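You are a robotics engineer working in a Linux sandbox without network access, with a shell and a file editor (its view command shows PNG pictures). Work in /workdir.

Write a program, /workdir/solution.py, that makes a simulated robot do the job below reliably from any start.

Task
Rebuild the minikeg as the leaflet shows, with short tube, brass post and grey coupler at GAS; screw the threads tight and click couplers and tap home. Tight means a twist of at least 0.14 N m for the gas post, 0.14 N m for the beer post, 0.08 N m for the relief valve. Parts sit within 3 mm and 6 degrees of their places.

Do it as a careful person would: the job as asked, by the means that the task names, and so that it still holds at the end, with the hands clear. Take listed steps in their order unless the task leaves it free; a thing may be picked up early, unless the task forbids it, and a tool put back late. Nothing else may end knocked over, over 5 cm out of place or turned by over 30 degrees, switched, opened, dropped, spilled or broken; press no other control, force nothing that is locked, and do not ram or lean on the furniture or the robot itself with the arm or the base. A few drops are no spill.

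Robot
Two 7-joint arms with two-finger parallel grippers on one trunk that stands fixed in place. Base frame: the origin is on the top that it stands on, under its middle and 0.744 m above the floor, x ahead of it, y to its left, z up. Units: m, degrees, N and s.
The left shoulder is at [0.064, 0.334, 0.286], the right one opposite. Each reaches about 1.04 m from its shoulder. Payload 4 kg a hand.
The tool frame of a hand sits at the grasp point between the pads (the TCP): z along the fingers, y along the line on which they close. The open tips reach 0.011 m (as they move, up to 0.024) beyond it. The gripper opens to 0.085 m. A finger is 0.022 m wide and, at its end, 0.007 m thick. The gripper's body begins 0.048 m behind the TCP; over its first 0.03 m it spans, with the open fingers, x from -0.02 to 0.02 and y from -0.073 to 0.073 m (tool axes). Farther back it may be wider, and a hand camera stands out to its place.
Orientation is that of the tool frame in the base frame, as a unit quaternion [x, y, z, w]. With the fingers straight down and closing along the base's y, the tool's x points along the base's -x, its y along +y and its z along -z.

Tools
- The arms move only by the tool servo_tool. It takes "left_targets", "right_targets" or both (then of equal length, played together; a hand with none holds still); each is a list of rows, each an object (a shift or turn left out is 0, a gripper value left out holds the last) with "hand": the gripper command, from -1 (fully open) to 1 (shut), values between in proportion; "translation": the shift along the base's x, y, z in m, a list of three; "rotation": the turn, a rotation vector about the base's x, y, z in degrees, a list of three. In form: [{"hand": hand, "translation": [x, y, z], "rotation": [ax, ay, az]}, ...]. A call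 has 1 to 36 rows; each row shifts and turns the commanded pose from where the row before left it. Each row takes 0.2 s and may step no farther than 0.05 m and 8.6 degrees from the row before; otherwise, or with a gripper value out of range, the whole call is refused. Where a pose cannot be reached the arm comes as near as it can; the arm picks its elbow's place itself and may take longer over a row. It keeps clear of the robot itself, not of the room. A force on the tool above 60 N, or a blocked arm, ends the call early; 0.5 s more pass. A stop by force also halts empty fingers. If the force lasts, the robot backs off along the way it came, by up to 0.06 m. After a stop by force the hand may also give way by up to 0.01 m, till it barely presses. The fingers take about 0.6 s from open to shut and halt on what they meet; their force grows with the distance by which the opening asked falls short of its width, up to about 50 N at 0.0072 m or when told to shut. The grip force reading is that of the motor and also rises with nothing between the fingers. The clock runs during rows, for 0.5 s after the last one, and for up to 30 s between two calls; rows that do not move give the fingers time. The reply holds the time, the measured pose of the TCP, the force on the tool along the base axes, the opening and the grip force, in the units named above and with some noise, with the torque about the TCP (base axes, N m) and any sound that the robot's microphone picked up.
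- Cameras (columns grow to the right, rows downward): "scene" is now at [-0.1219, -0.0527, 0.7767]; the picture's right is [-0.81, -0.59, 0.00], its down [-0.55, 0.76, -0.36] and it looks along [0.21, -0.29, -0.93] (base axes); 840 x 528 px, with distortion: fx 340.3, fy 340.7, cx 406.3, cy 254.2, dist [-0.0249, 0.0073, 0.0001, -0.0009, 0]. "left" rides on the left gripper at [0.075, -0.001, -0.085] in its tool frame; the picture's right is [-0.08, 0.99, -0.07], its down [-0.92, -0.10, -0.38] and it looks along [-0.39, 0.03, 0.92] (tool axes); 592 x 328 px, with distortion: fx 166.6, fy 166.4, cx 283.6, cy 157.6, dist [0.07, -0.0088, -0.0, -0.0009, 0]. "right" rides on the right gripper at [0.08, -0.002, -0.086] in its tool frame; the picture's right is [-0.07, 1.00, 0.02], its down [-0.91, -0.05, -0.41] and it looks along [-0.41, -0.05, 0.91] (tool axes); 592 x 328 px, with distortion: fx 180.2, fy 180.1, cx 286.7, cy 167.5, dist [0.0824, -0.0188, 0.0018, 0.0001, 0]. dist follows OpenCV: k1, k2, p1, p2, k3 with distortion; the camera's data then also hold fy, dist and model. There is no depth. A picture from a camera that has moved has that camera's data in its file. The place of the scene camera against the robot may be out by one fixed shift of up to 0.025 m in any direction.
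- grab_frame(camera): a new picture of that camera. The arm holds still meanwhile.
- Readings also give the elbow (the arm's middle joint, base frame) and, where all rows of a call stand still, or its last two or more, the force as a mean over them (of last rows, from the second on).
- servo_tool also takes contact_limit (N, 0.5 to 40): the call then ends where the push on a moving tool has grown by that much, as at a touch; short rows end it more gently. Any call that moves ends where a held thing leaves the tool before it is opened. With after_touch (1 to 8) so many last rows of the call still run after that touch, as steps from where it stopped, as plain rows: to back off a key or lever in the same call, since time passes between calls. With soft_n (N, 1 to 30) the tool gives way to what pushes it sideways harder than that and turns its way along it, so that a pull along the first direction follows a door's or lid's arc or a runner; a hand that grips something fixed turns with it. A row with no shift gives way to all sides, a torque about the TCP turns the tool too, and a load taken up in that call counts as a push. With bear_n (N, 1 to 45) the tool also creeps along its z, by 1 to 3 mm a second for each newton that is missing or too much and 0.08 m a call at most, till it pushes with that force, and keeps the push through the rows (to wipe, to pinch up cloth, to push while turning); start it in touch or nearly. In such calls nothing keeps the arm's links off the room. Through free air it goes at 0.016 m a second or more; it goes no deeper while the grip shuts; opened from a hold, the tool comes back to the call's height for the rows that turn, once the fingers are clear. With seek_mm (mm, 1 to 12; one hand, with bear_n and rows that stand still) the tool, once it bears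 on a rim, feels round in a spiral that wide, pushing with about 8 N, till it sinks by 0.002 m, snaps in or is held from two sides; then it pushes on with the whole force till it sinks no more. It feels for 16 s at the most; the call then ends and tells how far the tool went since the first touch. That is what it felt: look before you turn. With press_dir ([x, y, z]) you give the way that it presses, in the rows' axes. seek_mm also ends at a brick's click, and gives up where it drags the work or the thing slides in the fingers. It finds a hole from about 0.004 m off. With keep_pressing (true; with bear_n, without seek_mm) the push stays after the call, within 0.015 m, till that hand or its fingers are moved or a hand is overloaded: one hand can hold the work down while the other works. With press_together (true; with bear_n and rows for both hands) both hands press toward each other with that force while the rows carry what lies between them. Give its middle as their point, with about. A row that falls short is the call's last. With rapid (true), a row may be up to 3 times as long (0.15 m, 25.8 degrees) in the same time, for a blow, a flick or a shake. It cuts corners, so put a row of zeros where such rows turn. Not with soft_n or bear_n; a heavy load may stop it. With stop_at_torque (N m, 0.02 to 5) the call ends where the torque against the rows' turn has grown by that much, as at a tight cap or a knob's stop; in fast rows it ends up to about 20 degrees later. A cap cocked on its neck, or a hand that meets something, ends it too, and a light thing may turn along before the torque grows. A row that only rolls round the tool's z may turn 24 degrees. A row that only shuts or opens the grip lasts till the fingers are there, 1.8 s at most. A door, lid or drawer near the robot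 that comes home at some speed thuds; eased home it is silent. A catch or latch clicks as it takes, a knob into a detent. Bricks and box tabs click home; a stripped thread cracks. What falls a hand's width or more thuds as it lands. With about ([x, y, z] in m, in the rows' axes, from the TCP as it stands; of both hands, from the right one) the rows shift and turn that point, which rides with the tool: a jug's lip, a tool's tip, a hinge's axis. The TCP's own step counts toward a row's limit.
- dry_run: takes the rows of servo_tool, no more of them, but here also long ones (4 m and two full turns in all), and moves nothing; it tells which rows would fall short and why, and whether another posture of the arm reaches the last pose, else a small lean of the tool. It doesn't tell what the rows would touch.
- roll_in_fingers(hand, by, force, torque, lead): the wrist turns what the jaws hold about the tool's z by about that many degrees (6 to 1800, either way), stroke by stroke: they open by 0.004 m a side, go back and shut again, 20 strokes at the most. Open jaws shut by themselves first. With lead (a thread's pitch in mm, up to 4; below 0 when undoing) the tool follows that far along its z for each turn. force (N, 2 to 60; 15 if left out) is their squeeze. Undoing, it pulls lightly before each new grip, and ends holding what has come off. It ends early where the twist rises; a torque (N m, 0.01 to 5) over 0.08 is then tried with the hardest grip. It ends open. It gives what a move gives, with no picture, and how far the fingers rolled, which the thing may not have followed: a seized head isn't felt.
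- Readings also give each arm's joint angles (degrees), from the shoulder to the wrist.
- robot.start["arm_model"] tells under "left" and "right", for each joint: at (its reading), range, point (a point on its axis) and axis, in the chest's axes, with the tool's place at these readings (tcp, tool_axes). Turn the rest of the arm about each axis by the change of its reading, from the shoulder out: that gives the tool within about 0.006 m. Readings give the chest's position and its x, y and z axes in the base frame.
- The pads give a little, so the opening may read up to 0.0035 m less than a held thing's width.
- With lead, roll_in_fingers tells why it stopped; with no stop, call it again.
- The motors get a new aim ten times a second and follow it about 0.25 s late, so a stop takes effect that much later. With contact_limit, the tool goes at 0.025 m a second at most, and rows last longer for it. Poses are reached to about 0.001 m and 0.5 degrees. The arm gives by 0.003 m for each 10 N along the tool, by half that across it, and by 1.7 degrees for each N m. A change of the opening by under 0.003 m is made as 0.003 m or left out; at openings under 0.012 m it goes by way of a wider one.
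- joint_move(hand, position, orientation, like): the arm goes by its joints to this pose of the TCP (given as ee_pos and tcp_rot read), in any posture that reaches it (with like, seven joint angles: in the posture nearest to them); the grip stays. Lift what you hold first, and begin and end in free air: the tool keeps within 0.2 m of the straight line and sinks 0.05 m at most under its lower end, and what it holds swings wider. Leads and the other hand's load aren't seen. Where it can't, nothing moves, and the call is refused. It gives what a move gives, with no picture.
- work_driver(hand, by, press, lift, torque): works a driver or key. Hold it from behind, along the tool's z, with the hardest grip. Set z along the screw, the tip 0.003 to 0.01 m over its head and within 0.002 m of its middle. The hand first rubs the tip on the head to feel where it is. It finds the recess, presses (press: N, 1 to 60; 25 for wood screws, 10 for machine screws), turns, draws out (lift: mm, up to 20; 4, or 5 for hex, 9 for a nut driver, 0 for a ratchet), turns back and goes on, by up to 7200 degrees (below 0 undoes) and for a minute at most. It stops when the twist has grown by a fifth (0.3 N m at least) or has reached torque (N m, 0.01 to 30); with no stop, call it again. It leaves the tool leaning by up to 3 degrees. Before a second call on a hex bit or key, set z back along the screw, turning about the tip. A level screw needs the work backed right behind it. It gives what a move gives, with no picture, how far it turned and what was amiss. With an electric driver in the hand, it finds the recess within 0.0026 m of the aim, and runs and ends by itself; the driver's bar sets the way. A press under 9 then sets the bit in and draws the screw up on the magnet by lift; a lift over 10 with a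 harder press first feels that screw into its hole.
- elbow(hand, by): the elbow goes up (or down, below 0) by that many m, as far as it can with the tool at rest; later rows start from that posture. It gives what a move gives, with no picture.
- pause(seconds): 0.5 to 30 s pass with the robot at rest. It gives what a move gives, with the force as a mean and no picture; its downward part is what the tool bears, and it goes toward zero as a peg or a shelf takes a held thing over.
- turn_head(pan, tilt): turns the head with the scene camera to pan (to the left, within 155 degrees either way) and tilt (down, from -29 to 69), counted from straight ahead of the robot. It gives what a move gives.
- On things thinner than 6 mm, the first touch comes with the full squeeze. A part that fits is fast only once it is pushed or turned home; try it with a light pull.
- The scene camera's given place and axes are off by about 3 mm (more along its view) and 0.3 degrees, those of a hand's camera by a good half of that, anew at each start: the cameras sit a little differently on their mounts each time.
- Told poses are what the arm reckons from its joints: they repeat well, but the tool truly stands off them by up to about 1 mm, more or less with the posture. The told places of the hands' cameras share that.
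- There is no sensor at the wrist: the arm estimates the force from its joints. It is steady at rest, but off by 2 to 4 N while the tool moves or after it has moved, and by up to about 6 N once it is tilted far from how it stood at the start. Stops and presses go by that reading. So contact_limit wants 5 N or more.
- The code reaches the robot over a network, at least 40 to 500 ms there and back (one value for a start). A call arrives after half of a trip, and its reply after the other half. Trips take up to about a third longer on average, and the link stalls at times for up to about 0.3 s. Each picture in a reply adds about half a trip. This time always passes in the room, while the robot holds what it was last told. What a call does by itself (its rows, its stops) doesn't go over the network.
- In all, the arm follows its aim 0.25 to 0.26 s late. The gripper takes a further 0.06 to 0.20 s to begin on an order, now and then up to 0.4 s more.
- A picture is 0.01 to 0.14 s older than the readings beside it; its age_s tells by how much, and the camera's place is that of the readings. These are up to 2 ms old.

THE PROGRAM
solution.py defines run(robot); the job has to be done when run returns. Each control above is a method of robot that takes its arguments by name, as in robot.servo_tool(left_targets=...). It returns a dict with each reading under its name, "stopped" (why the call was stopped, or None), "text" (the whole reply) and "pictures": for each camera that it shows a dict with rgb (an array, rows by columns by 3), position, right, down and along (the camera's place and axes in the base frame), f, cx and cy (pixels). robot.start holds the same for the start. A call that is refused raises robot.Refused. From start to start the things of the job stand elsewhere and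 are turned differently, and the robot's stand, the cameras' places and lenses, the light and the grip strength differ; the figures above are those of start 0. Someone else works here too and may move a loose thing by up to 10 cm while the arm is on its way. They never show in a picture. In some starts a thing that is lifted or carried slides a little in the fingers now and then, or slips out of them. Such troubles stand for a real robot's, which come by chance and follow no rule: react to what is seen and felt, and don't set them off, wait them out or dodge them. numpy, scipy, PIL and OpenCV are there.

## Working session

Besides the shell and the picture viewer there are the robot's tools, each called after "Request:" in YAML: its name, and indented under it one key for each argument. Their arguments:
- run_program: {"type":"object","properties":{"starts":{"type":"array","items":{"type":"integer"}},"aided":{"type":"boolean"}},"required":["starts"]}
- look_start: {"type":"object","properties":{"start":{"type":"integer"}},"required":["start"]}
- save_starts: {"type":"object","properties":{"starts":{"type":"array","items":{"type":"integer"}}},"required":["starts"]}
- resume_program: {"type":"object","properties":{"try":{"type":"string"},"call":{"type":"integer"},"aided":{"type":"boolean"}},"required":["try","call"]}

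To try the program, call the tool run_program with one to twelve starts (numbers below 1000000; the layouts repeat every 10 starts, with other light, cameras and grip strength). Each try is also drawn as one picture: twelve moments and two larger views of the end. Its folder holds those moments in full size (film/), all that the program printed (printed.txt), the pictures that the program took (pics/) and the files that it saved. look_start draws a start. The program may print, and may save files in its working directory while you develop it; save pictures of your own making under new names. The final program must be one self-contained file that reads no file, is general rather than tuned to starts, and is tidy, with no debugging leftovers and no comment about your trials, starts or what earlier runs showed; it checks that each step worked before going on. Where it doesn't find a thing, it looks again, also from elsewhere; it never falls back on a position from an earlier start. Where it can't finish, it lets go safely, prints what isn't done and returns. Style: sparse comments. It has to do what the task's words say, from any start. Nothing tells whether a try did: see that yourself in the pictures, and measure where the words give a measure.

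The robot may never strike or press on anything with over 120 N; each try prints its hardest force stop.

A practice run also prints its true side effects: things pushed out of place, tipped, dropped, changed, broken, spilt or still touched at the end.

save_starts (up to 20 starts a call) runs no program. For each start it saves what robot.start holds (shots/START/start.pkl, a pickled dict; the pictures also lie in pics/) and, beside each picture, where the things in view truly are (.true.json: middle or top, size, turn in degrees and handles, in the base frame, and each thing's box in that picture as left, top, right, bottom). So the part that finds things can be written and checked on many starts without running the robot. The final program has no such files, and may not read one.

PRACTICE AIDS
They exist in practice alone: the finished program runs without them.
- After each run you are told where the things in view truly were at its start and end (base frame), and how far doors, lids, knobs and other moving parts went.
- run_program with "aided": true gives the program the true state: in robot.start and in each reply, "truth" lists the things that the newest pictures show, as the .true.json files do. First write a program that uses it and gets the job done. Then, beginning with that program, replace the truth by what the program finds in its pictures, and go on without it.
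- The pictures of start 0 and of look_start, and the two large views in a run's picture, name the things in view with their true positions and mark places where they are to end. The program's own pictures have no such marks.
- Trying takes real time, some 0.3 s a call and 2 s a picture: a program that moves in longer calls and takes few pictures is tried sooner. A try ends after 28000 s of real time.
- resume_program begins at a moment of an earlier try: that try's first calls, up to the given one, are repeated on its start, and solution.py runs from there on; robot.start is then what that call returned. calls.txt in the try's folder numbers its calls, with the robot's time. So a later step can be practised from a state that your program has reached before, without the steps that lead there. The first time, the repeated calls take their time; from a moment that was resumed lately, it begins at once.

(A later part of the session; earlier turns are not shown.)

```bash
cd /workdir; cat src/50_*.py src/55_*.py src/56_*.py src/60_*.py
```

```text
# ---------------------------------------------------------------- what is known of the room

@dataclass
class Part:
    """A part of the kit. T is its pose in the room, or in the tool's frame while it is a hand's load."""
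    kind: str
    T: np.ndarray
    share: float = 0.0
    evidence: float = 0.0

    @property
    def middle(self):
        return apply(self.T, [0, 0, LENGTH[self.kind] / 2])

    @property
    def foot(self):
        """Height of the lowest point."""
        return min(apply(self.T, s.corners)[:, 2].min() for s in SHAPES[self.kind] if s.paint != 'hole')

    def obstacles(self):
        found = []
        for solid in SHAPES[self.kind]:
            if solid.paint != 'hole':
                axis = solid.normals[-1]
                along = (solid.corners - solid.middle) @ axis
                radius = np.linalg.norm(solid.corners - solid.middle - along[:, None] * axis, axis=1).max()
                found.append(rod(*apply(self.T, [solid.middle + s * axis for s in (along.min(), along.max())]), radius))
        return found


@dataclass
class Seat:
    """Where a part goes: the height of its foot in the keg's frame as it meets the seat and when it is home (mm), and its turn."""
    kind: str
    port: str
    meets: float
    home: float
    turn: float = 0.0

    @property
    def depth(self):
        return (self.meets - self.home) * MM

    def mouth(self, scene):
        return scene.keg @ pose([*PORTS[self.port][:2], self.meets * MM]) @ spin('z', self.turn)


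STEPS = [Seat('relief valve', 'lid', 153, 145), Seat('short tube', 'GAS', 153.4, 110.7), Seat('long tube', 'BEER', 153.4, 27.7),
         Seat('poppet', 'GAS', 154.7, 147.2), Seat('poppet', 'BEER', 154.7, 147.2),
         Seat('gas post', 'GAS', 189, 143), Seat('beer post', 'BEER', 189, 143),
         Seat('gas coupler', 'GAS', 191, 173, 90), Seat('beer coupler', 'BEER', 191, 173), Seat('tap', 'BEER', 215, 200, -90)]


class Scene:
    def __init__(self):
        self.table_z = 0.0
        self.table = self.leaflet = self.keg = None
        self.blocks, self.loose, self.fitted, self.unknown = [], [], [], []

    def inside_table(self, points):
        """How far the points lie inside the table's edges."""
        return (TABLE / 2 - np.abs(apply(inverse(self.table), points)[..., :2])).min(-1)

    def below(self, seat):
        """The parts already fitted at a seat's port."""
        return [part for part in self.fitted if flat_distance(part.middle, seat.mouth(self)[:3, 3]) < 0.02]

    def furniture(self):
        found = list(self.blocks)
        if self.leaflet is not None:
            found += [Obstacle(self.leaflet @ pose([-0.077, 0, 0.132]) @ spin('y', -30), np.array([0.01, 0.22, 0.162])),
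                      Obstacle(self.leaflet @ pose([-0.15, 0, 0.1]), np.array([0.05, 0.222, 0.1]))]
        if self.keg is not None:
            found += [column(self.keg[:3, 3], KEG_RADIUS, 0.14), column(self.keg[:3, 3], 0.05, 0.15)]
        return found

    def obstacles(self, skip=()):
        found = self.furniture() + self.unknown
        if self.leaflet is not None:
            back = np.sign(self.table[:3, 0] @ -self.leaflet[:3, 0])
            found.append(Obstacle(self.table @ pose([back * (TABLE[0] / 2 + 0.48), 0, 0]), np.array([0.5, 2, 2])))
        for part in self.loose + self.fitted:
            if not any(part is other for other in skip):
                found += part.obstacles()
        return found


def sight_angle(picture, tool):
    """Degrees between the tool's z and the middle of the free part of a hand camera's picture."""
    along = tool[:3, :3].T @ picture['along']
    upper_edge = np.degrees(np.arctan2(-along[0], along[2]) - np.arctan(picture['cy'] / picture['f']))
    return max((upper_edge + 33) / 2, 10)


class Eyes:
    """Takes pictures, and moves a hand to where its camera sees a point."""

    def __init__(self, link, arms, planner):
        self.link, self.arms, self.planner, self.scene = link, arms, planner, planner.scene
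        start = link.robot.start['pictures']
        self.mount = {arm: apply(inverse(arm.tool), start[arm.name]['position']) for arm in arms}
        self.sight = {arm: sight_angle(start[arm.name], arm.tool) for arm in arms}

    def picture(self, camera):
        return self.link.call('grab_frame', camera=camera)['pictures'][camera]

    def from_head(self, pan):
        self.link.call('turn_head', pan=pan, tilt=66)
        view = View(self.picture('scene'))
        view.mask(MAST[:3] + [o for arm in self.arms for o in arm.limbs()], 0)
        return view

    def from_hand(self, arm, level):
        """A picture of things at that height."""
        view = View(self.picture(arm.name), arm.tool)
        view.T = arm.tool @ arm.camera_fix @ inverse(arm.tool) @ view.T
        robot = finger_boxes(arm.tool, arm.opening) + arm.limbs()[:2] + self.planner.other(arm).limbs() + MAST[:3]
        view.mask(robot + self.scene.furniture(), level)
        view.arm = arm
        return view

    def park(self, arm):
        side = np.sign(arm.base[1])
        spot = arm.base + [0.17, 0.29 * side, 0.36]
        if np.linalg.norm(arm.tool[:3, 3] - spot) > 0.02:
            ways = self.planner.approaches(arm, [from_above(spot, a) for a in range(0, 360, 30)], arm.opening, 0, arm.load)
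            if not ways:
                raise Trouble(f'no place to rest the {arm.name} arm')
            self.planner.travel(arm, ways[0].hover)

    def go(self, way):
        self.park(self.planner.other(way.arm))
        self.planner.travel(way.arm, way.hover)

    def viewpoints(self, arm, point, distance, slant, unlike=()):
        """Ways to poses from which a hand camera sees a point, slant degrees off the vertical."""
        sight = spin('y', -self.sight[arm])[:3, 2]
        goals = []
        for direction in range(0, 360, 30):
            T = from_above([0, 0, 0], direction) @ spin('y', min(self.sight[arm] - slant, 0))
            eye = point - distance * T[:3, :3] @ sight
            blocked = any(o.hides(eye, point[None])[0] for o in self.scene.furniture() + MAST[:3] if o.distance(point) > 0.003)
            if not blocked and all(degrees_between(eye - point, view.eye - point) > 22 for view in unlike):
                goals.append(pose(eye - T[:3, :3] @ self.mount[arm]) @ T)
        return self.planner.approaches(arm, goals, arm.opening, 0, arm.load) if goals else []

    def look(self, point, distance, slant, arms=None, unlike=()):
        """A picture of a point from about that distance, unlike the views given."""
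        point = np.asarray(point, float)
        for farther, angle in ((0, slant), (0.035, slant), (0.035, 15), (0.08, 25), (0.08, 40), (0.15, 25), (0.15, 45), (0.25, 45)):
            ways = [w for arm in arms or self.arms for w in self.viewpoints(arm, point, distance + farther, angle, unlike)]
            for way in sorted(ways, key=lambda w: w.cost + 0.7 * flat_distance(w.arm.tool[:3, 3], point))[:3]:
                try:
                    self.go(way)
                except Trouble:
                    continue
                return self.from_hand(way.arm, point[2])
        raise Trouble('no viewpoint in reach')


# ---------------------------------------------------------------- telling parts from pictures

def polish(views, part, shift=2 * MM):
    """The part with its pose fitted to the edges, and with the evidence for it."""
    about, solids = pose(part.middle), SHAPES[part.kind]
    lying = abs(part.T[2, 2]) < 0.7
    start = inverse(about) @ part.T

    def place(x):
        return about @ pose(x[:3]) @ spin('z', x[3]) @ start @ spin('z', x[4])
    spread = [shift, shift, 0.5 * MM, 6, 6 if lying and part.kind in ('gas coupler', 'tap') else 0.01]
    T = place(refine([(view, solids, place) for view in views], spread, (3, 2, 1.5, 1.2)))
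    share, length = support(views, solids, T)
    return Part(part.kind, T, share, length * (share - 0.3))


def recognise(views, kinds, spot, radius):
    """Parts that may rest near a spot on a level top, likeliest first."""
    shifts = disc(radius, 1.8 / max(view.scale(spot) for view in views))
    guesses = []
    for kind in kinds:
        for tilt, roll, period in RESTS[kind]:
            step = 6 if kind == 'long tube' else 12
            tries = [best_shift(views, SHAPES[kind], pose(spot) @ spin('z', yaw) @ resting(kind, tilt, roll), shifts)
                     for yaw in range(0, max(period, 1), step)]
            tries.sort(key=lambda t: -t[0])
            unlike = [t for t in tries if np.linalg.norm(turn_between(t[1], tries[0][1])) > 0.6]
            guesses += [(vote, Part(kind, T)) for vote, T in tries[:1] + unlike[:1]]
    guesses.sort(key=lambda g: -g[0])
    return sorted((polish(views, part) for _, part in guesses[:8]), key=lambda part: -part.evidence)


# ---------------------------------------------------------------- finding the big things

def level_grid(centre, half, step):
    """Level grid of points round a centre; its first index runs along x."""
    xs, ys = (np.arange(-h, h, step) for h in half)
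    return np.stack(np.meshgrid(xs, ys, [0.0], indexing='ij'), -1)[:, :, 0] + centre


def shifted(image, cells):
    """The image as it reads so many cells farther along both axes."""
    return cv2.warpAffine(image, np.float32([[1, 0, -cells[1]], [0, 1, -cells[0]]]), image.shape[::-1], flags=cv2.INTER_NEAREST)


def peaks(score, apart, count):
    """Indices of the highest local maxima."""
    tops = np.argwhere((score == cv2.dilate(score, np.ones((2 * apart + 1,) * 2))) & (score > 0))
    return [tuple(top) for top in tops[np.argsort(-score[tuple(tops.T)])[:count]]]


def best_poses(grid, yaws, score_at, apart, count):
    """The poses on a grid with the highest scores, where score_at(yaw) scores the whole grid."""
    best, best_yaw = np.full(grid.shape[:2], -np.inf, np.float32), np.zeros(grid.shape[:2])
    for yaw in yaws:
        score = score_at(yaw)
        best_yaw[score > best] = yaw
        best = np.maximum(best, score)
    return [(best[i], pose(grid[i]) @ spin('z', best_yaw[i])) for i in peaks(best, apart, count)]


def line_maps(views, grid, within=np.inf):
    """For each of BINS directions, the evidence that a level edge runs that way through each point of the grid."""
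    total, count = np.zeros((BINS,) + grid.shape[:2], np.float32), np.zeros(grid.shape[:2], np.float32)
    for view in views:
        seen = view.shows(grid, within)
        uv = view.project(grid[seen])
        along_x, along_y = (view.project(grid[seen] + 1e-4 * axis) - uv for axis in np.eye(3)[:2])
        for plane, angle in zip(total, np.arange(BINS) * np.pi / BINS):
            plane[seen] += view.votes(uv, (np.cos(angle) * along_x + np.sin(angle) * along_y)[:, ::-1] * [1, -1])
        count += seen
    return total / (count + 0.5)


def line_score(maps, step, lines, yaw):
    """Evidence, in metres of edge, for level lines given by their ends, turned by yaw and put at each grid point."""
    total = np.zeros(maps.shape[1:], np.float32)
    for ends in lines:
        a, b = np.array(ends) @ spin('z', yaw)[:2, :2].T
        length = np.linalg.norm(b - a)
        shares = (np.arange(int(20 * np.sqrt(length))) + 0.5) / int(20 * np.sqrt(length))
        plane = maps[int(round(heading(b - a) * BINS / 180)) % BINS]
        for share in shares:
            total += shifted(plane, (a + share * (b - a)) / step) * np.float32(length / len(shares))
    return total


def rectangle(size):
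    corners = np.array([[1, 1], [-1, 1], [-1, -1], [1, -1]]) * size[:2] / 2
    return list(zip(corners, np.roll(corners, 1, 0)))


def fit_level(views, solids, T, spread, reaches=(4, 3, 2, 1.5, 1.2)):
    """Pose of an upright body fitted to the edges; spread is that of its x, y, z and turn."""
    def place(x):
        return pose(x[:3]) @ T @ spin('z', x[3])
    return place(refine([(view, solids, place) for view in views], spread, reaches))


def likeliest(views, options, *fitting):
    """Options (solids, pose), fitted and sorted by their evidence; each comes with its share of outline on edges."""
    rated = []
    for solids, T in options:
        T = fit_level(views, solids, T, *fitting)
        share, length = support(views, solids, T)
        rated.append((np.sqrt(length) * (share - 0.2), share, solids, T))
    return [option[1:] for option in sorted(rated, key=lambda option: -option[0])]


def find_keg(view, solids, near, half, height_spread):
    """The keg within half (x, y) of a place: the share of its outline that lies on edges, and its pose."""
    step = 0.003
    grid = level_grid(near + KEG_TOP * UP, half, step)
    maps = line_maps([view], grid)
    angles = np.arange(2 * BINS) * np.pi / BINS
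    rims = [sum(shifted(maps[i % BINS], radius / step * np.array([np.sin(a), -np.cos(a)])) for i, a in enumerate(angles))
            for radius in np.arange(0.078, 0.0901, 0.002)]
    bodies = [(KEG_BODY, pose(grid[i] - KEG_TOP * UP)) for i in peaks(np.max(rims, axis=0), 2, 6)]
    options = []
    for _, _, T in likeliest([view], bodies, [0.01, 0.01, height_spread, 0.01], (6, 4, 3, 2, 1.5))[:3]:
        turned = [best_shift([view], solids[len(KEG_BODY):], T @ spin('z', yaw), disc(0.005, 0.0015)) for yaw in range(0, 360, 4)]
        T = max(turned, key=lambda option: option[0])[1]
        options += [(solids, T), (solids, T @ spin('z', 180))]

    def gas_is_redder(T):
        red, blue = (np.log(colour([view], solids, T, paint) + 10) for paint in ('red', 'blue'))
        return np.tanh(10 * (red - blue) @ [1, 0, -1])
    found = [(share, T) for share, _, T in likeliest([view], options, [0.005, 0.005, height_spread, 2])]
    return max(found, key=lambda option: option[0] + 0.05 * gas_is_redder(option[1]), default=(0, None))


def find_table(views, scene, standing):
    """The table on which things stand at these spots."""
    step = 0.004
    grid = level_grid([0.2, 0, scene.table_z], (0.9, 1.2), step)
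    maps = np.array([cv2.dilate(plane, np.ones((3, 3))) for plane in line_maps(views, grid)])

    def score_at(yaw):
        carried = [np.abs((spot - grid)[..., :2] @ spin('z', yaw)[:2, :2]) < TABLE / 2 + 0.02 for spot in standing]
        return line_score(maps, step, rectangle(TABLE), yaw) * np.all(carried, axis=(0, 3))
    solids = [box([*-TABLE * 500, -0.1], [*TABLE * 500, 0])]
    options = [(solids, T) for _, T in best_poses(grid, np.arange(-15, 15.1, 0.5), score_at, 4, 8)]
    return likeliest(views, options, [0.005, 0.005, 0.0001, 0.5])[0][::2]


def find_leaflet(views, scene):
    step = 0.004
    grid = level_grid(scene.table[:3, 3], (0.5, 0.8), step)
    back, _, height = apply(spin('y', -30), [0, 0, 0.305])
    foot, top = line_maps(views, grid), line_maps(views, grid + height * UP)
    plate, on_table = np.array([0.193, 0.42]), scene.inside_table(grid) > 0.15

    def score_at(yaw):
        ridge = line_score(top, step, [[(back, -0.21), (back, 0.21)]], yaw)
        return (line_score(foot, step, np.array(rectangle(plate)) - [plate[0] / 2, 0], yaw) + cv2.dilate(ridge, np.ones((3, 3)))) * on_table
    yaws = [heading(scene.table[:3, 0]) + side + turn for side in (0, 180) for turn in np.arange(-10, 10.1, 1)]
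    options = []
    for _, T in best_poses(grid, yaws, score_at, 2, 12):
        slid = [T @ pose([0, y, 0]) for y in np.arange(-0.06, 0.061, 0.004)]
        options.append((LEAFLET, max(slid, key=lambda T: best_shift(views, LEAFLET, T, disc(0.005, 0.004))[0])))
    return likeliest(views, options, [0.005, 0.005, 0.0001, 1])[0][::2]


def find_blocks(views, scene):
    """The blocks in which parts may stand."""
    step = 0.0025
    grid = level_grid(scene.table[:3, 3], (0.45, 0.75), step)
    on_table = scene.inside_table(grid) > 0.03
    maps = {height: line_maps(views, grid + height * UP, 0.45) for height in set(BLOCKS[:, 2])}
    options = []
    for size in BLOCKS:
        solids = [box([*-size[:2] * 500, 0], [*size[:2] * 500, size[2] * 1000])]
        poses = best_poses(grid, range(0, 180, 2), lambda yaw: line_score(maps[size[2]], step, rectangle(size), yaw) * on_table, 4, 5)
        options += [(solids, raised(T, -size[2])) for _, T in poses]
    blocks = []
    for share, solids, T in likeliest(views, options, [0.004, 0.004, 0.0005, 1.5]):
        half = np.ptp(solids[0].corners, axis=0) / 2
        spine = apply(T, np.linspace([-0.09, 0, 0.01], [0.09, 0, 0.01], 7))
        if share > 0.3 and all(block.distance(spine).min() > half[1] for block in blocks):
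            blocks.append(Obstacle(raised(T, half[2]), half))
    return blocks[:2]


def busy_spots(views, scene, grid, step):
    """Places on the table where edges of all directions crowd in every view, the busiest first."""
    seen = []
    for view in views:
        strength = view.tensor[..., :1] + view.tensor[..., 2:]
        xx, xy, yy = np.moveaxis(blur(view.tensor / (strength + 20), 0.006 * view.focal[0] / (view.eye[2] - scene.table_z)), -1, 0)
        corners = (xx + yy) / 2 - 0.9 * np.hypot((xx - yy) / 2, xy)
        seen.append(np.where(view.shows(grid, 0.42), np.log(sample(corners, view.project(grid)) + 0.004) - np.log(0.004), np.nan))
    score = np.nansum(seen, axis=0) / (np.isfinite(seen).sum(0) + 0.3)
    clear = scene.inside_table(grid) > 0.01
    for block in scene.blocks:
        clear &= block.distance(grid) > 0.002
    return [(score[i], grid[i]) for i in peaks(blur(score.astype(np.float32), 0.004 / step), int(0.012 / step), 60) if clear[i]]


# ---------------------------------------------------------------- looking round

class Survey:
    """Finds the keg, the furniture and the parts, and finds them again when they have moved."""

    def __init__(self, eyes):
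        self.eyes, self.arms, self.scene = eyes, eyes.arms, eyes.scene

    def room(self):
        eyes, scene = self.eyes, self.scene
        behind = Obstacle(pose([-0.7, 0, 0]), np.array([0.5, 2, 2]))
        scene.unknown = [behind, column([0, 0, 0], 2, 0.28)]
        for arm in self.arms:
            eyes.park(arm)
        overviews = [eyes.from_head(pan) for pan in (-50, 50, 0)]
        sightings = [find_keg(view, KEG, np.array([0.3, 0, 0]), (0.5, 0.9), 0.015) for view in overviews]
        share, rough = max(sightings, key=lambda sighting: sighting[0])
        for spot in np.array([[0.3, -0.3, 0], [0.3, 0, 0], [0.3, 0.3, 0], [0.3, -0.6, 0], [0.3, 0.6, 0]]):
            if share < 0.42:
                share, rough = find_keg(eyes.look(spot + KEG_TOP * UP, 0.3, 15), KEG, spot, (0.35, 0.35), 0.01)
        if share < 0.42:
            raise Trouble('the keg is not in sight')
        scene.keg = raised(rough, -rough[2, 3])
        scene.unknown = [behind] + [Obstacle(pose(scene.keg[:3, 3]) @ spin('z', turn) @ pose([1.2, 0, 0]), np.array([1, 2, 0.28]))
                                    for turn in range(0, 360, 90)]
        views = self.calibrate()
        for view, (share, T) in zip(overviews, sightings):
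            view.T = pose((scene.keg - (T if share > 0.42 else rough))[:3, 3]) @ view.T
        for view in views + overviews:
            view.mask(scene.furniture(), scene.table_z)
        share, scene.table = find_table(views + overviews, scene, [scene.keg[:3, 3]] + [arm.base for arm in self.arms])
        print('table', share, scene.table[:3, 3], heading(scene.table[:3, 0]))
        share, scene.leaflet = find_leaflet(views + overviews, scene)
        print('leaflet', share, scene.leaflet[:3, 3], heading(scene.leaflet[:3, 0]))
        return views

    def calibrate(self):
        """Fits the keg's pose and the true places of the hands' cameras to views from all round."""
        scene, views, poses = self.scene, [], []
        for arm in self.arms:
            taken = []
            for slant in (15, 15, 35, 35):
                try:
                    taken.append(self.eyes.look(scene.keg[:3, 3] + 0.16 * UP, 0.18, slant, [arm], taken))
                except Trouble:
                    continue
                share, T = find_keg(taken[-1], KEG, scene.keg[:3, 3], (0.16, 0.16), 0.01)
                if share > 0.4:
                    views.append(taken[-1])
                    poses.append(T)
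        if len(views) < 3:
            raise Trouble('the hands do not see the keg')
        start = min(poses, key=lambda T: sum(np.abs(T - other).sum() for other in poses)).copy()
        start[:3, 3] = np.median([T[:3, 3] for T in poses], axis=0)

        def keg(x):
            return pose(x[:3]) @ start @ spin('z', x[3])

        def fix(x, arm):
            return pose(*x[4:].reshape(2, 2, 3)[self.arms.index(arm)])
        sights = [(v, KEG_PORTS, lambda x, v=v: v.tool @ inverse(v.tool @ fix(x, v.arm)) @ keg(x)) for v in views]
        x = refine(sights, [0.005, 0.005, 0.01, 1] + [0.003] * 12, (6, 5, 4, 3, 2, 1.5, 1.2, 1.2))
        scene.keg, scene.table_z = keg(x), keg(x)[2, 3]
        for view in views:
            view.arm.camera_fix = fix(x, view.arm)
            view.T = view.tool @ view.arm.camera_fix @ inverse(view.tool) @ view.T
        return views

    def sweep(self, centre, radius, views=(), distance=0.27):
        """Pictures that, with those given, show the table round a place twice over."""
        scene, views = self.scene, list(views)
        points = disc(radius, 0.03) + [*centre[:2], scene.table_z + 0.01]
        fixtures = scene.furniture() + MAST + [arm.plate for arm in self.arms]
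        points = points[(scene.inside_table(points) > 0) & (points[:, 0] > -0.08) & np.all([o.distance(points) > 0.012 for o in fixtures], 0)]
        wanted = np.full(len(points), 2) - sum(view.shows(points, 0.37) for view in views)
        while (wanted > 0).any():
            open_points = points[wanted > 0]
            first = open_points[open_points[:, 1].argmax()]
            near = open_points[flat_distance(open_points, first) < 0.22]
            target = near[flat_distance(near, near.mean(0)).argmin()]
            wanted[flat_distance(points, target) < 0.065] -= 1
            try:
                view = self.eyes.look(target, distance, 15, unlike=[v for v in views if v.shows(target, 0.37)])
            except Trouble:
                continue
            wanted[flat_distance(points, target) >= 0.065] -= view.shows(points, 0.37)[flat_distance(points, target) >= 0.065]
            views.append(view)
        return views
```

```bash
cd /workdir; cat src/70_*.py src/rec.py src/e5.py dev.py mk.sh
```

```text
# ---------------------------------------------------------------- taking hold of parts

# Where a part is gripped: height along its axis, width there, and how far the fingertips may reach past that point (mm).
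STANDING_GRIP = {'relief valve': (18, 20, 6), 'short tube': (43.3, 16, 4), 'long tube': (126.3, 16, 4), 'poppet': (31, 5.8, 8),
                 'gas post': (15, 26, 9), 'beer post': (15, 26, 9), 'gas coupler': (24, 28.8, 10), 'beer coupler': (24, 28.8, 10),
                 'tap': (28, 19.8, 8)}
LYING_GRIP = {'relief valve': (18, 20, 7), 'short tube': (27, 8.6, 5), 'long tube': (105, 8.6, 5), 'poppet': (21, 12, 4),
              'gas post': (16, 30, 7), 'beer post': (16, 30, 7), 'gas coupler': (14, 33, 6), 'beer coupler': (25, 28.8, 8),
              'tap': (56, 13, 5)}
DROPPED_IN, SPOUTED = ('short tube', 'long tube', 'poppet'), ('gas coupler', 'tap')
PAD_HALF, SLACK, HOVER = 11 * MM, 14 * MM, 0.07


@dataclass
class Grip:
    """A way to hold a part: the part's pose in the tool's frame, and the width between the pads."""
    kind: str
    T: np.ndarray
    width: float
    cost: float = 0.0

    @property
    def slant(self):
        """Degrees between the hand and the part's axis; zero from straight above its top."""
        return degrees_between(self.T[:3, 2], -UP)

    def free_length(self):
        """How far the part's foot stands out below the fingertips."""
        return apply(inverse(self.T), [[x, 0, tip_reach(self.width)] for x in (-PAD_HALF, PAD_HALF)])[:, 2].min()


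def grips(part):
    """The ways to grip a resting part with the pads level."""
    kind, axis, length = part.kind, part.T[:3, 2], LENGTH[part.kind] / MM
    options = []
    if abs(axis[2]) > 0.7:
        band, leans = STANDING_GRIP[kind], (0, 15, -15, 30, -30, 45, 60)
        if axis[2] < 0:
            band, leans = (min(band[0], length - 15), 8.6 if 'tube' in kind else band[1], 2), (60, 70)
        turns = (0, 180) if kind in SPOUTED else range(0, 360, 60 if 'post' in kind else 30)
        options += [(*band, heading(part.T[:3, 0]) + turn, lean, abs(lean) / 40) for turn in turns for lean in leans]
    else:
        for turn in (0, 180):
            for lean in (0, 10, -10, 20, -20, 30, -30, 40, -40):
                options.append((*LYING_GRIP[kind], heading(axis) + turn, lean, 0))
                if kind not in DROPPED_IN + ('tap',):
                    options.append((length / 2, length, 7, heading(axis) + turn + 90, lean, 1))
    found, floor = [], part.foot
    for height, width, past, direction, lean, cost in options:
        centre, tilt = apply(part.T, [0, 0, height * MM]), np.radians(abs(lean))
        past = min(past * MM, (centre[2] - floor - 1.5 * MM - PAD_HALF * np.sin(tilt)) / np.cos(tilt))
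        if past > 1.4 * MM:
            tool = from_above(centre, direction) @ spin('y', lean) @ pose([0, 0, past - tip_reach(width * MM)])
            found.append(Grip(kind, inverse(tool) @ part.T, width * MM, cost + np.clip(1 - past / (4 * MM), 0, 1)))
    return found


def laid_down(grip):
    """The part's orientation once the hand has tipped it on to its side."""
    axis = grip.T[:3, 2]
    leans = (np.degrees(np.arctan2(axis[2], axis[0])) + 90) % 180 - 90
    return from_above([0, 0, 0], 0) @ spin('y', leans) @ grip.T


@dataclass
class Move:
    """A way to pick a part up, and the poses in which it may be set down; none if it goes to the keg."""
    way: Approach
    grip: Grip
    places: list = None


class Tactics:
    """Chooses the arm, the grip and, where needed, a place on the table to change the grip."""

    def __init__(self, planner):
        self.planner, self.arms, self.scene = planner, planner.arms, planner.scene

    def pickups(self, part):
        options = grips(part)
        moves = []
        for width in {grip.width for grip in options}:
            alike = [grip for grip in options if grip.width == width]
            for arm in self.arms:
                ways = self.planner.approaches(arm, [part.T @ inverse(g.T) for g in alike], width + SLACK, HOVER, skip=[part])
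                moves += [Move(way, alike[way.index]) for way in ways]
        return sorted(moves, key=lambda move: move.way.cost + move.grip.cost)

    def setdowns(self, arm, grip, places, skip=()):
        goals = [T @ inverse(grip.T) for T in places]
        return self.planner.approaches(arm, goals, grip.width + SLACK, HOVER, grip, skip) if goals else []

    def fittings(self, arm, grip, seat):
        """Ways to bring a held part to its seat."""
        if grip.slant > (95 if grip.kind in DROPPED_IN else 1) or abs(grip.T[1, 2]) > 0.3:
            return []
        depth = min(seat.depth, grip.free_length() - 1.5 * MM) if grip.kind in DROPPED_IN else seat.depth
        turns = [0] if grip.kind in SPOUTED else range(0, 360, 15)
        goals = [raised(seat.mouth(self.scene), -depth) @ spin('z', turn) @ inverse(grip.T) for turn in turns]
        return self.planner.approaches(arm, goals, grip.width + SLACK, depth + 0.03, grip, self.scene.below(seat))

    def spots(self, part, count=8):
        """Clear places on the table, the roomiest first."""
        points = apply(self.scene.table, disc(0.7, 0.025))
        points = points[(self.scene.inside_table(points) > 0.08) & (points[:, 0] > 0.1)]
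        points[:, 2] = self.scene.table_z
        things = self.scene.obstacles([part]) + MAST + [column(arm.base, 0.2, 0.3) for arm in self.arms]
        room = np.min([o.distance(points + 0.02 * UP) for o in things], axis=0)
        reach = np.array([flat_distance(points, arm.base) for arm in self.arms])
        worth = np.minimum(room, 0.1) - 0.15 * np.abs(reach - 0.45).mean(0) - 0.03 * flat_distance(points, part.middle)
        chosen = []
        for point in points[room > 0.045][np.argsort(-worth[room > 0.045])]:
            if len(chosen) < count and all(flat_distance(point, other) > 0.09 for other in chosen):
                chosen.append(point)
        return chosen

    def choose(self, part, seat):
        moves = self.pickups(part)
        direct = [(move, self.fittings(move.way.arm, move.grip, seat)) for move in moves if move.grip.slant < 1][:8]
        direct = [(move.way.cost + move.grip.cost + ways[0].cost, move) for move, ways in direct if ways]
        if direct:
            return min(direct, key=lambda option: option[0])[1]
        for move in moves:
            if move.grip.slant >= 1 and self.fittings(move.way.arm, move.grip, seat):
                return move
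        spots = self.spots(part)
        for places, slants in ((self.standing_places(part, spots, seat), (0, 76)), (None, (0, 180))):
            for move in moves:
                if slants[0] <= move.grip.slant <= slants[1]:
                    move.places = self.lying_places(part, move.grip, spots) if places is None else places
                    if self.setdowns(move.way.arm, move.grip, move.places, [part]):
                        return move
        raise Trouble(f'no way to pick up the {part.kind}')

    def standing_places(self, part, spots, seat):
        """Upright poses from which a hand can take the part straight to its seat."""
        upright = [grip for grip in grips(Part(part.kind, np.eye(4))) if grip.slant < 1]
        finishers = [arm for arm in self.arms if any(self.fittings(arm, grip, seat) for grip in upright[::len(upright) // 2])]
        places = [pose(spot) @ spin('z', turn) for spot in spots for turn in range(0, 360, 30)]
        good = {way.index for arm in finishers for way in self.setdowns(arm, upright[0], places, [part])}
        return [places[i] for i in sorted(good)]

    def lying_places(self, part, grip, spots):
        """Poses on the table from which the part can be stood up."""
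        if part.T[2, 2] > 0.7:
            return []
        lying = Part(part.kind, part.T if part.T[2, 2] > -0.7 else laid_down(grip))
        lying = Part(part.kind, pose([*-lying.middle[:2], -lying.foot]) @ lying.T)
        places = [pose(spot) @ spin('z', turn) @ lying.T for spot in spots for turn in range(0, 360, 30)]
        wanted = 90 if part.kind in DROPPED_IN else 65
        next_grips = sorted(grips(lying), key=lambda g: abs(g.slant - wanted) + 10 * g.cost)[:2]
        good = {way.index for arm in self.arms for g in next_grips for way in self.setdowns(arm, g, places, [part])}
        return [places[i] for i in sorted(good)]


import pickle, time as _time
REC = dict(pics=[], truth={}, tag='', calls=[], n=0)
_call = Link.call
def _logged(self, control, **a):
    REC['n'] += 1
    reply = _call(self, control, **a)
    for t in reply.get('truth') or []:
        REC['truth'][t['name'] + (str(t['centre']) if t['name'] == 'poppet' else '')] = t
    if control == 'grab_frame':
        REC['pics'].append(dict(camera=a['camera'], tag=REC['tag'], truth=reply.get('truth'), read={k: v for k, v in self.readings.items() if k.endswith(('ee_pos', 'tcp_rot', 'width', 'angles', 'clock'))}))
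    extra = [l for l in reply.get('text', '').split('\n') if l and not l.startswith(('clock', 'left_', 'right_', 'chest ', 'head pan', 'left joints allow', 'right joints allow', 'stops so far'))]
    if extra and control != 'grab_frame': print('   [%d %s]' % (REC['n'], control), ' | '.join(extra)[:500])
    if reply.get('stopped') and not extra: print('   stop:', control, reply['stopped'][:260])
    return reply
Link.call = _logged
def dump(): pickle.dump({k: v for k, v in REC.items()}, open('rec.pkl', 'wb'))
def truth_scene(scene):
    scene.blocks, scene.loose, scene.unknown = [], [], []
    for t in REC['truth'].values():
        n, c = t['name'], np.array(t['centre'])
        if n == 'party minikeg':
            scene.table_z = t['foot_top_z'][0]; scene.keg = pose([c[0], c[1], scene.table_z]) @ spin('z', t['yaw'])
        elif n == 'leaflet':
            scene.leaflet = pose([c[0], c[1], t['foot_top_z'][0]]) @ spin('z', t['yaw'] - 90) @ pose([0.0965, 0, 0])
        elif 'block' in n:
            scene.blocks.append(Obstacle(pose(c) @ spin('z', t['yaw']) @ spin('x', t['tilt']), np.array(t['size']) / 2))
        else:
            scene.unknown.append(column([c[0], c[1], -0.01], max(t['size'][:2] if t['tilt'] < 45 else t['size']) / 2, t['foot_top_z'][1] + 0.01))
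    scene.table = pose([0.1 if scene.leaflet is None or scene.leaflet[0, 0] > 0 else 0.3, scene.keg[1, 3], 0])

def run(robot):
    try: collect(robot)
    finally: dump()
def collect(robot):
    link = Link(robot); arms = [Arm(link, 'left'), Arm(link, 'right')]; scene = Scene(); planner = Planner(arms, scene); eyes = Eyes(link, arms, planner); survey = Survey(eyes)
    REC['start'] = {k: v for k, v in robot.start.items()}
    REC['tag'] = 'keg'; views = survey.room(); print('room', link.readings['clock'], len(views), np.round(scene.keg[:3, 3] * 1000, 1))
    K = REC['truth']['party minikeg']
    for n in range(20, 30):
        import glob
        T = pickle.load(open(glob.glob(f'/workdir/runs/00[67]_start{n}')[0] + '/rec.pkl', 'rb'))['truth']
        if np.linalg.norm(np.subtract(T['party minikeg']['centre'], K['centre'])) < 0.003: break
    t = T['leaflet']; L = pose([*t['centre'][:2], scene.table_z]) @ spin('z', t['yaw'] - 90) @ pose([0.0965, 0, 0])
    print('leaflet error', np.round((scene.leaflet - L)[:3, 3] * 1000)); scene.leaflet = L
    REC['scene'] = (scene.table_z, scene.table, scene.leaflet, scene.keg); REC['fix'] = {a.name: a.camera_fix for a in arms}
    scene.unknown = [column([0, 0, 0], 2, 0.135)]
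    REC['tag'] = 'survey'; views = survey.sweep(scene.keg[:3, 3], 0.53); print('survey', link.readings['clock'], len(views))
    keep = REC['scene']; REC['truth'] = dict(T); truth_scene(scene); scene.table_z, scene.table, scene.leaflet, scene.keg = keep
    for t in sorted(T.values(), key=lambda t: t['centre'][1]):
        if t['name'] in ('party minikeg', 'leaflet', 'high oak block'): continue
        REC['tag'] = t['name'] + str(t['centre']); views = []
        p = np.array(t['centre']); p[2] = max(p[2], t['foot_top_z'][1] - 0.025) + 0.03 * ('block' in t['name'])
        for slant in (15, 35):
            try: views.append(eyes.look(p, 0.145, slant, None, views))
            except Trouble as e: print(t['name'], e)
import glob, pickle, sys, os
for _f in sorted(glob.glob('/workdir/src/[1-8][0-9]_*.py')):
    exec(compile(open(_f).read(), _f, 'exec'))
def tool_of(r, h):
    T = pose(r[h + '_ee_pos']); T[:3, :3] = Rotation.from_quat(r[h + '_tcp_rot']).as_matrix(); return T
def load0(f, h):
    d = pickle.load(open(f, 'rb')); v = View(d, tool_of(d['read'], h) if h != 'scene' else None); v.d = d; return v
def overlay(v, items, at, half=45, sc=4, gamma=0.8, label='', flip=False, edges=False):
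    u = v.project(np.array(at)); s = -sc if flip else sc
    M = np.array([[s, 0, sc * half - s * u[0]], [0, s, sc * half - s * u[1]]], float)
    src = v.rgb[:, :, ::-1]
    if edges:
        e = v.tensor[..., 0] + v.tensor[..., 2]; src = np.repeat((255 * e / (e + 12))[..., None], 3, 2)
    im = cv2.warpAffine(np.ascontiguousarray(src), M, (int(2 * half * sc),) * 2, flags=cv2.INTER_CUBIC)
    im = (255 * np.clip(im / 255., 0, 1) ** gamma).astype(np.uint8)
    for solids, T in items:
        _, uv, n, w, outer = v.edges_of(solids, T)
        ok = sample(v.usable, uv) > 0.9
        for p, o, k in zip(uv @ M[:, :2].T + M[:, 2], outer, ok):
            x, y = np.round(p).astype(int)
            if 0 <= x < im.shape[1] - 1 and 0 <= y < im.shape[0] - 1: im[y:y + 1, x:x + 1] = ((0, 255, 0) if o else (255, 255, 0)) if k else (0, 0, 255)
    cv2.putText(im, label, (3, 14), 0, 0.45, (0, 255, 255), 1)
    return im
def grid(ims, n):
    ims = list(ims)
    while len(ims) % n: ims.append(ims[0] * 0)
    return np.vstack([np.hstack(ims[i:i + n]) for i in range(0, len(ims), n)])
import json
from PIL import Image
def sets(tag): return sorted(glob.glob(f'/workdir/data/{tag}_start*'), key=lambda s: int(s.split('start')[-1]))
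CAMFIX = pickle.load(open('/workdir/camfix.pkl', 'rb'))
def picture_files(run):
    return [f for f in sorted(glob.glob(run + '/pics/*.png'), key=lambda f: int(os.path.basename(f).split('_')[0])) if not os.path.basename(f).startswith('000_')]
def read_picture(f):
    d = json.load(open(f[:-4] + '.json')); d['rgb'] = np.array(Image.open(f).convert('RGB')); return d
def load_set(run, want=lambda p: True, fixed=True):
    rec = pickle.load(open(run + '/rec.pkl', 'rb')); out = []
    files = picture_files(run); assert len(files) == len(rec['pics']), (len(files), len(rec['pics']))
    for f, p in zip(files, rec['pics']):
        if not want(p): continue
        h = p['camera']; d = read_picture(f)
        v = View(d, tool_of(p['read'], h) if h != 'scene' else None); v.cam, v.tag, v.read, v.truth, v.file, v.d = h, p['tag'], p['read'], p['truth'], f, d
        v.opening = p['read'].get(h + '_gripper_width'); out.append(v)
        if h != 'scene' and fixed:
            v.T = v.tool @ CAMFIX[run[-2:], h] @ inverse(v.tool) @ v.T
            v.mask(finger_boxes(v.tool, v.opening), 0)
    return out, list(rec['truth'].values())
KIND = {'short dip tube': 'short tube', 'long dip tube': 'long tube', 'keg tap': 'tap'}
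np.set_printoptions(precision=2, suppress=True, linewidth=170)
def closeups(run):
    V, truth = load_set(run, lambda p: '[' in p['tag'])
    z = [t for t in truth if t['name'] == 'party minikeg'][0]['foot_top_z'][0]
    for t in truth:
        W = [v for v in V if v.tag == t['name'] + str(t['centre'])]
        if W: yield KIND.get(t['name'], t['name']), t, W, z

class FakeRobot:
    Refused = RuntimeError
def fake(run):
    rec = pickle.load(open(run + '/rec.pkl', 'rb')); r = FakeRobot(); r.start = rec['start']; link = Link(r)
    return link, [Arm(link, 'left'), Arm(link, 'right')]
def layout_truth(run):
    n = int(run.split('start')[-1]) % 10
    return list(pickle.load(open(glob.glob(f'/workdir/runs/00[67]_start2{n}')[0] + '/rec.pkl', 'rb'))['truth'].values())
#!/bin/bash
cd /workdir; cat src/[1-9][0-9]_*.py "$@" > solution.py; python3 -m py_compile solution.py && wc -l solution.py
```

```bash
cd /workdir; cat src/x0.py src/x1.py; cat t14.py t15.py; ls runs | tail -20; ls data/013_start8 data/013_start8/pics
```

```text
def say(tag, r, arm=None):
    print(f'[{REC["n"]}] {tag}:', r['text'].replace('\n', ' | ')[:REC.get('len', 700)] if arm is None else
          f"pos {np.round(arm.tool[:3,3]*1000,1)} F {np.round(arm.reading('ft_force'),1)} Tq {np.round(arm.reading('ft_torque'),2)} w {arm.opening*1000:.1f} grip {arm.reading('finger_force')} stop {r['stopped']}")
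class Lab:
    def __init__(self, robot, state=None):
        if state:
            st = pickle.load(open(state, 'rb'))
            class R: pass
            now = robot.start; robot.start = st['start']
        self.link = link = Link(robot); self.arms = arms = [Arm(link, 'left'), Arm(link, 'right')]
        self.scene = Scene(); self.planner = Planner(arms, self.scene); self.eyes = Eyes(link, arms, self.planner); self.start = robot.start; self.tactics = Tactics(self.planner)
        if state:
            link.readings.update(now); REC['n'] = st['n']; REC['truth'] = st['truth']
            for a, (f, l) in zip(arms, st['arms']): a.camera_fix = f; a.load = l and Grip(*l)
            sc = self.scene; sc.table_z, sc.table, sc.leaflet, sc.keg = st['scene']
            sc.blocks = [Obstacle(*o) for o in st['blocks']]; sc.unknown = [Obstacle(*o) for o in st['unknown']]
            sc.loose = [Part(*p) for p in st['loose']]; sc.fitted = [Part(*p) for p in st['fitted']]
    def save(self, name):
        sc = self.scene; O = lambda L: [(o.T, o.half, o.round) for o in L]; P = lambda L: [(p.kind, p.T) for p in L]
        pickle.dump(dict(start=dict(self.start), n=REC['n'], truth=REC['truth'], arms=[(a.camera_fix, a.load and (a.load.kind, a.load.T, a.load.width)) for a in self.arms],
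                         scene=(sc.table_z, sc.table, sc.leaflet, sc.keg), blocks=O(sc.blocks), unknown=O(sc.unknown), loose=P(sc.loose), fitted=P(sc.fitted)), open(f'state_{name}.pkl', 'wb'))
        print(f'--- state {name} at call', REC['n'], 'clock', self.link.readings['clock'])
    def setup(self):
        eyes, scene, arms = self.eyes, self.scene, self.arms
        for arm in arms: eyes.park(arm)
        for pan in (-60, 0): eyes.from_head(pan)
        truth_scene(scene); V = []
        for arm in arms:
            views = []
            for slant in (15, 15, 35, 35): views.append(eyes.look(scene.keg[:3, 3] + 0.15 * UP, 0.19, slant, [arm], views))
            V += views
        def body(x, v):
            o = 4 + 6 * arms.index(v.arm)
            return v.tool @ inverse(pose(x[o:o + 3], x[o + 3:o + 6])) @ inverse(v.tool) @ pose(x[:3]) @ scene.keg @ spin('z', x[3])
        x = refine([(v, PORT_SHAPES['GAS'] + PORT_SHAPES['BEER'], lambda x, v=v: body(x, v)) for v in V], [.002, .002, .01, 1] + [.003] * 12, (6, 5, 4, 3, 2, 1.5, 1.2, 1.2))
        print('calib', np.round(x[:3] * 1000, 1), round(x[3], 2), np.round(x[4:7] * 1000, 1), np.round(x[10:13] * 1000, 1))
        truth_scene(scene); K = pose(x[:3]) @ scene.keg @ spin('z', x[3]); scene.keg = K; scene.table_z = K[2, 3]
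        for i, arm in enumerate(arms): arm.camera_fix = pose(x[4 + 6 * i:7 + 6 * i], x[7 + 6 * i:10 + 6 * i])
        scene.unknown = []
        for t in REC['truth'].values():
            kind = {'short dip tube': 'short tube', 'long dip tube': 'long tube', 'keg tap': 'tap'}.get(t['name'], t['name'])
            if kind in SHAPES:
                c = t['centre']
                if t['tilt'] < 10:
                    T = pose([c[0], c[1], t['foot_top_z'][0] + x[2]])
                    if kind == 'tap': T = T @ spin('z', t['yaw'] - 90) @ pose([-0.02, 0, 0])
                else: T = pose([c[0], c[1], scene.table_z]) @ resting(kind, 90, 0)
                scene.loose.append(Part(kind, T))
        print([p.kind for p in scene.loose])
    def find(self, kind, part=None):
        part = part or [p for p in self.scene.loose if p.kind == kind][0]; views = []
        for slant in (15, 35): views.append(self.eyes.look(apply(part.T, [0, 0, max(LENGTH[kind] - 0.025, LENGTH[kind] / 2)]), 0.145, slant, None, views))
        if part.foot > self.scene.table_z + 0.002: g = polish(views, part)
        else: g = recognise(views, [kind], np.array([*part.middle[:2], self.scene.table_z]), 0.015)[0]
        part.T = g.T; print('found', kind, np.round(g.middle * 1000, 1), np.round(g.T[:3, 2], 2), round(g.share, 2)); return part
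    def fetch(self, kind, seat):
        """pick until held for the seat"""
        part = None
        for i in range(4):
            part = self.find(kind, part); t0 = _time.time(); move = self.tactics.choose(part, seat); print('  choose %.1fs' % (_time.time() - t0), move.places and len(move.places))
            arm = self.pick(part, move)
            if move.places is None: return arm
            part = self.stand(arm, move.places)
    def pick(self, part, move):
        way, g = move.way, move.grip; arm = way.arm
        print('pick', part.kind, arm.name, 'slant', round(g.slant), 'q', np.round(np.degrees(way.posture)))
        self.eyes.go(way); arm.set_opening(g.width + SLACK); v = self.eyes.from_hand(arm)
        p = polish([v], part, 1 * MM); print('  hover shift', np.round((p.middle - part.middle) * 1000, 1), round(p.share, 2))
        goal = way.goal
        arm.slide(raised(goal, 0.012)); arm.slide(goal, 0.003, contact_limit=10); print('   miss', np.round((arm.tool - goal)[:3, 3] * 1000, 1))
        self.eyes.from_hand(arm)
        r = arm.rows([{'hand': 1.0}]); say('shut', r, arm)
        arm.load = g; self.scene.loose = [p for p in self.scene.loose if p is not part]
        say('lift', arm.slide(raised(goal, 0.07), 0.02), arm); self.inhand(arm); return arm
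    def inhand(self, arm):
        v = self.eyes.from_hand(arm); load = arm.load; mid = pose([0, 0, tip_reach(arm.opening) - 0.006])
        place = lambda x: v.tool @ mid @ pose([x[0], 0, x[1]]) @ spin('y', x[2]) @ inverse(mid) @ load.T
        x = refine([(v, SHAPES[load.kind], place)], [0.001, 0.001, 2]); print('  in hand', np.round(x * [1000, 1000, 1], 1), support([v], SHAPES[load.kind], place(x)))
        REC.setdefault('inhand', []).append((len(REC['pics']) - 1, load.kind, load.T, arm.camera_fix))
    def stand(self, arm, places):
        kind = arm.load.kind; width = arm.load.width
        way = self.tactics.setdowns(arm, arm.load, places)[0]; T = places[way.index]
        self.eyes.go(way); arm.settle(raised(way.goal, HOVER)); self.inhand(arm)
        print('stand', np.round(way.goal[:3, 3] * 1000, 1), 'q', np.round(np.degrees(way.posture)))
        arm.slide(raised(way.goal, 0.004)); arm.settle(raised(way.goal, 0.003)); say('above', {'stopped': None}, arm)
        for i in range(4): say('step', arm.rows([{'translation': [0, 0, -0.001]}, {}, {}]), arm)
        say('open', arm.set_opening(width + SLACK), arm); self.eyes.from_hand(arm)
        arm.slide(raised(arm.tool, 0.07), 0.02); arm.load = None; part = Part(kind, T); self.scene.loose.append(part); return part
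    def over(self, arm, seat, gap=0.004):
        way = self.tactics.fittings(arm, arm.load, seat)[0]; self.eyes.go(way)
        T = way.goal @ arm.load.T; goal = raised(way.goal, seat.mouth(self.scene)[2, 3] - T[2, 3])
        arm.settle(raised(goal, 0.03)); self.inhand(arm); print('over', seat.port, np.round(goal[:3, 3] * 1000, 1), 'q', np.round(np.degrees(way.posture)))
        arm.settle(raised(goal, gap), 0.3 * MM); self.eyes.from_hand(arm); print('   foot in keg', self.height(arm)); return goal
    def leave(self, arm, seat):
        arm.set_opening(arm.load.width + SLACK); self.eyes.from_hand(arm); arm.slide(raised(arm.tool, 0.07), 0.02); arm.load = None; r = self.eyes.from_hand(arm)
        self.scene.fitted.append(Part(seat.kind, raised(seat.mouth(self.scene), -seat.depth)))
    def height(self, arm): return np.round(apply(inverse(self.scene.keg) @ arm.tool @ arm.load.T, [0, 0, 0]) * 1000, 1)
    def touch(self, arm, depth, limit=6, step=0.001):
        n = int(np.ceil(depth / step)); r = arm.rows([{'translation': [0, 0, -depth / n]}] * n, contact_limit=limit)
        say('touch', r, arm); print('   foot in keg', self.height(arm)); return r
def run(robot):
    try: main(robot)
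    finally: dump()
def tru(name):
    print('   TRUTH', [(np.round(apply(inverse(LAB.scene.keg), t['centre']) * 1000, 0).tolist(), t['tilt'], t['yaw']) for t in LAB.link.readings.get('truth') or [] if t['name'] in (name, 'party minikeg')])
def screw(L, arm, name, torque, lead):
    for i in range(4):
        r = L.link.call('roll_in_fingers', hand=arm.name, by=1440, torque=torque, lead=lead); print('  clock', r['clock'], np.round(apply(inverse(L.scene.keg), arm.tool[:3, 3]) * 1000, 1)); tru(name)
        if r['stopped']: break
    r = L.link.call('roll_in_fingers', hand=arm.name, by=60, torque=torque, lead=lead); print('  again', r['clock']); tru(name)
def main(robot):
    global LAB
    LAB = L = Lab(robot, '/workdir/runs/011_start26/state_beer post_in.pkl'); arm = L.arms[1]; L.eyes.from_hand(arm); tru('gas post'); tru('beer post'); tru('relief valve')
    screw(L, arm, 'beer post', 0.2, 1.5); L.leave(arm, STEPS[6])
    for seat, foot, torque in ((STEPS[5], 145, 0.2), (STEPS[0], 147.5, 0.12)):
        part = [p for p in L.scene.fitted if p.kind == seat.kind][0]
        L.eyes.from_hand(arm); t = [t for t in L.link.readings['truth'] if t['name'] == seat.kind][0]
        part.T = pose(apply(L.scene.keg, [*PORTS[seat.port][:2], foot * MM])) @ spin('z', t['yaw'])
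        gs = [g for g in grips(part) if g.slant < 1]
        way = L.planner.approaches(arm, [part.T @ inverse(g.T) for g in gs], gs[0].width + SLACK, HOVER, skip=L.scene.below(seat))[0]
        L.eyes.go(way); arm.set_opening(gs[0].width + SLACK); arm.settle(raised(way.goal, 0.04)); arm.slide(way.goal, 0.005, contact_limit=10); L.eyes.from_hand(arm)
        screw(L, arm, seat.kind, torque, 1.5); arm.slide(raised(arm.tool, 0.08))
    L.save('tight')
    seat = STEPS[7]
    arm = L.fetch(seat.kind, seat); L.over(arm, seat, 0.008); L.save(f'{seat.kind}_over')
    L.touch(arm, 0.03, step=0.002); tru(seat.kind); L.eyes.from_hand(arm)
from dev import *
import time
ims=[]
for run in sets('013')[int(sys.argv[1])::2]:
    V,_=load_set(run); truth=layout_truth(run); link,arms=fake(run); V=[V[1],V[3],V[4]]
    for v in V:
        link.readings.update(v.read); v.mask(MAST[:3]+arms[0].limbs()+arms[1].limbs(),0)
    K=[t for t in truth if 'minikeg' in t['name']][0]; z=K['foot_top_z'][0]; KT=pose([*K['centre'][:2],z])@spin('z',K['yaw'])
    t=[t for t in truth if t['name']=='leaflet'][0]; L=pose([*t['centre'][:2],z])@spin('z',t['yaw']-90)@pose([0.0965,0,0])
    t0=time.time(); F=[find_keg(v,KEG_BODY+KEG_PORTS+KEG_LID,np.array([.3,0,0]),(.5,.9),.015) for v in V]; t1=time.time(); print(run[-2:],end=' ')
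    best=max(F,key=lambda f:f[0])[1]
    for v,(s,T) in zip(V,F): v.T=pose((KT-(T if s>.45 else best))[:3,3])@v.T
    sc=Scene(); sc.keg=KT; sc.table_z=z
    s,TS,sc.table=find_table(V,sc); t2=time.time(); print('table',sc.table[:3,3],round(heading(sc.table[:3,0]),1),round(s,2),end=' ')
    s,_,LT=find_leaflet(V,sc); print('leaf',(LT-L)[:3,3]*1000,round(np.degrees(turn_between(L,LT))[2],1),round(s,2),np.diff([t0,t1,t2,time.time()]))
    for v in (V[0],V[2]):
        im=v.rgb[...,::-1].astype(np.uint8).copy()
        for S_,T_ in ((TS,sc.table),(LEAFLET,LT)):
            for u in v.edges_of(S_,T_,6)[1]: cv2.circle(im,(int(u[0]),int(u[1])),1,(0,255,0),-1)
        ims.append(cv2.resize(im,None,fx=.45,fy=.45,interpolation=cv2.INTER_AREA))
cv2.imwrite(f'v/a{sys.argv[1]}.png',grid(ims,4))
from dev import *
import dev; dev.DBG=DBG=[]
for run in sets('013'):
    V,_=load_set(run); truth=layout_truth(run); link,arms=fake(run); V=[V[1],V[3],V[4]]
    for v in V:
        link.readings.update(v.read); v.mask(MAST[:3]+arms[0].limbs()+arms[1].limbs(),0)
    V.append(View(link.robot.start['pictures']['scene']))
    K=[t for t in truth if 'minikeg' in t['name']][0]; z=K['foot_top_z'][0]; KT=pose([*K['centre'][:2],z])@spin('z',K['yaw'])
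    print(run[-2:],end=' ')
    for v in V:
        try:
            s,T=find_keg(v,KEG_BODY+KEG_PORTS+KEG_LID,np.array([.3,0,0]),(.5,.9),.015); print((T-KT)[:3,3].round(3)*1000,round(np.degrees(turn_between(KT,T))[2]),round(s,2),end=' | ')
        except Trouble as e: print('--',end=' | ')
    print()
007_start29
008_start26
009_start26
010_start26
011_start26
012_start26
013_start0
013_start1
013_start10
013_start13
013_start2
013_start3
013_start4
013_start5
013_start6
013_start7
013_start8
013_start9
014_start33
014_start38
data/013_start8:
calls.txt
film.png
pics
printed.txt
rec.pkl
solution.py

data/013_start8/pics:
000_left.json
000_left.png
000_right.json
000_right.png
000_scene.json
000_scene.png
009_scene.json
009_scene.png
011_scene.json
011_scene.png
013_scene.json
013_scene.png
015_scene.json
015_scene.png
017_scene.json
017_scene.png
```

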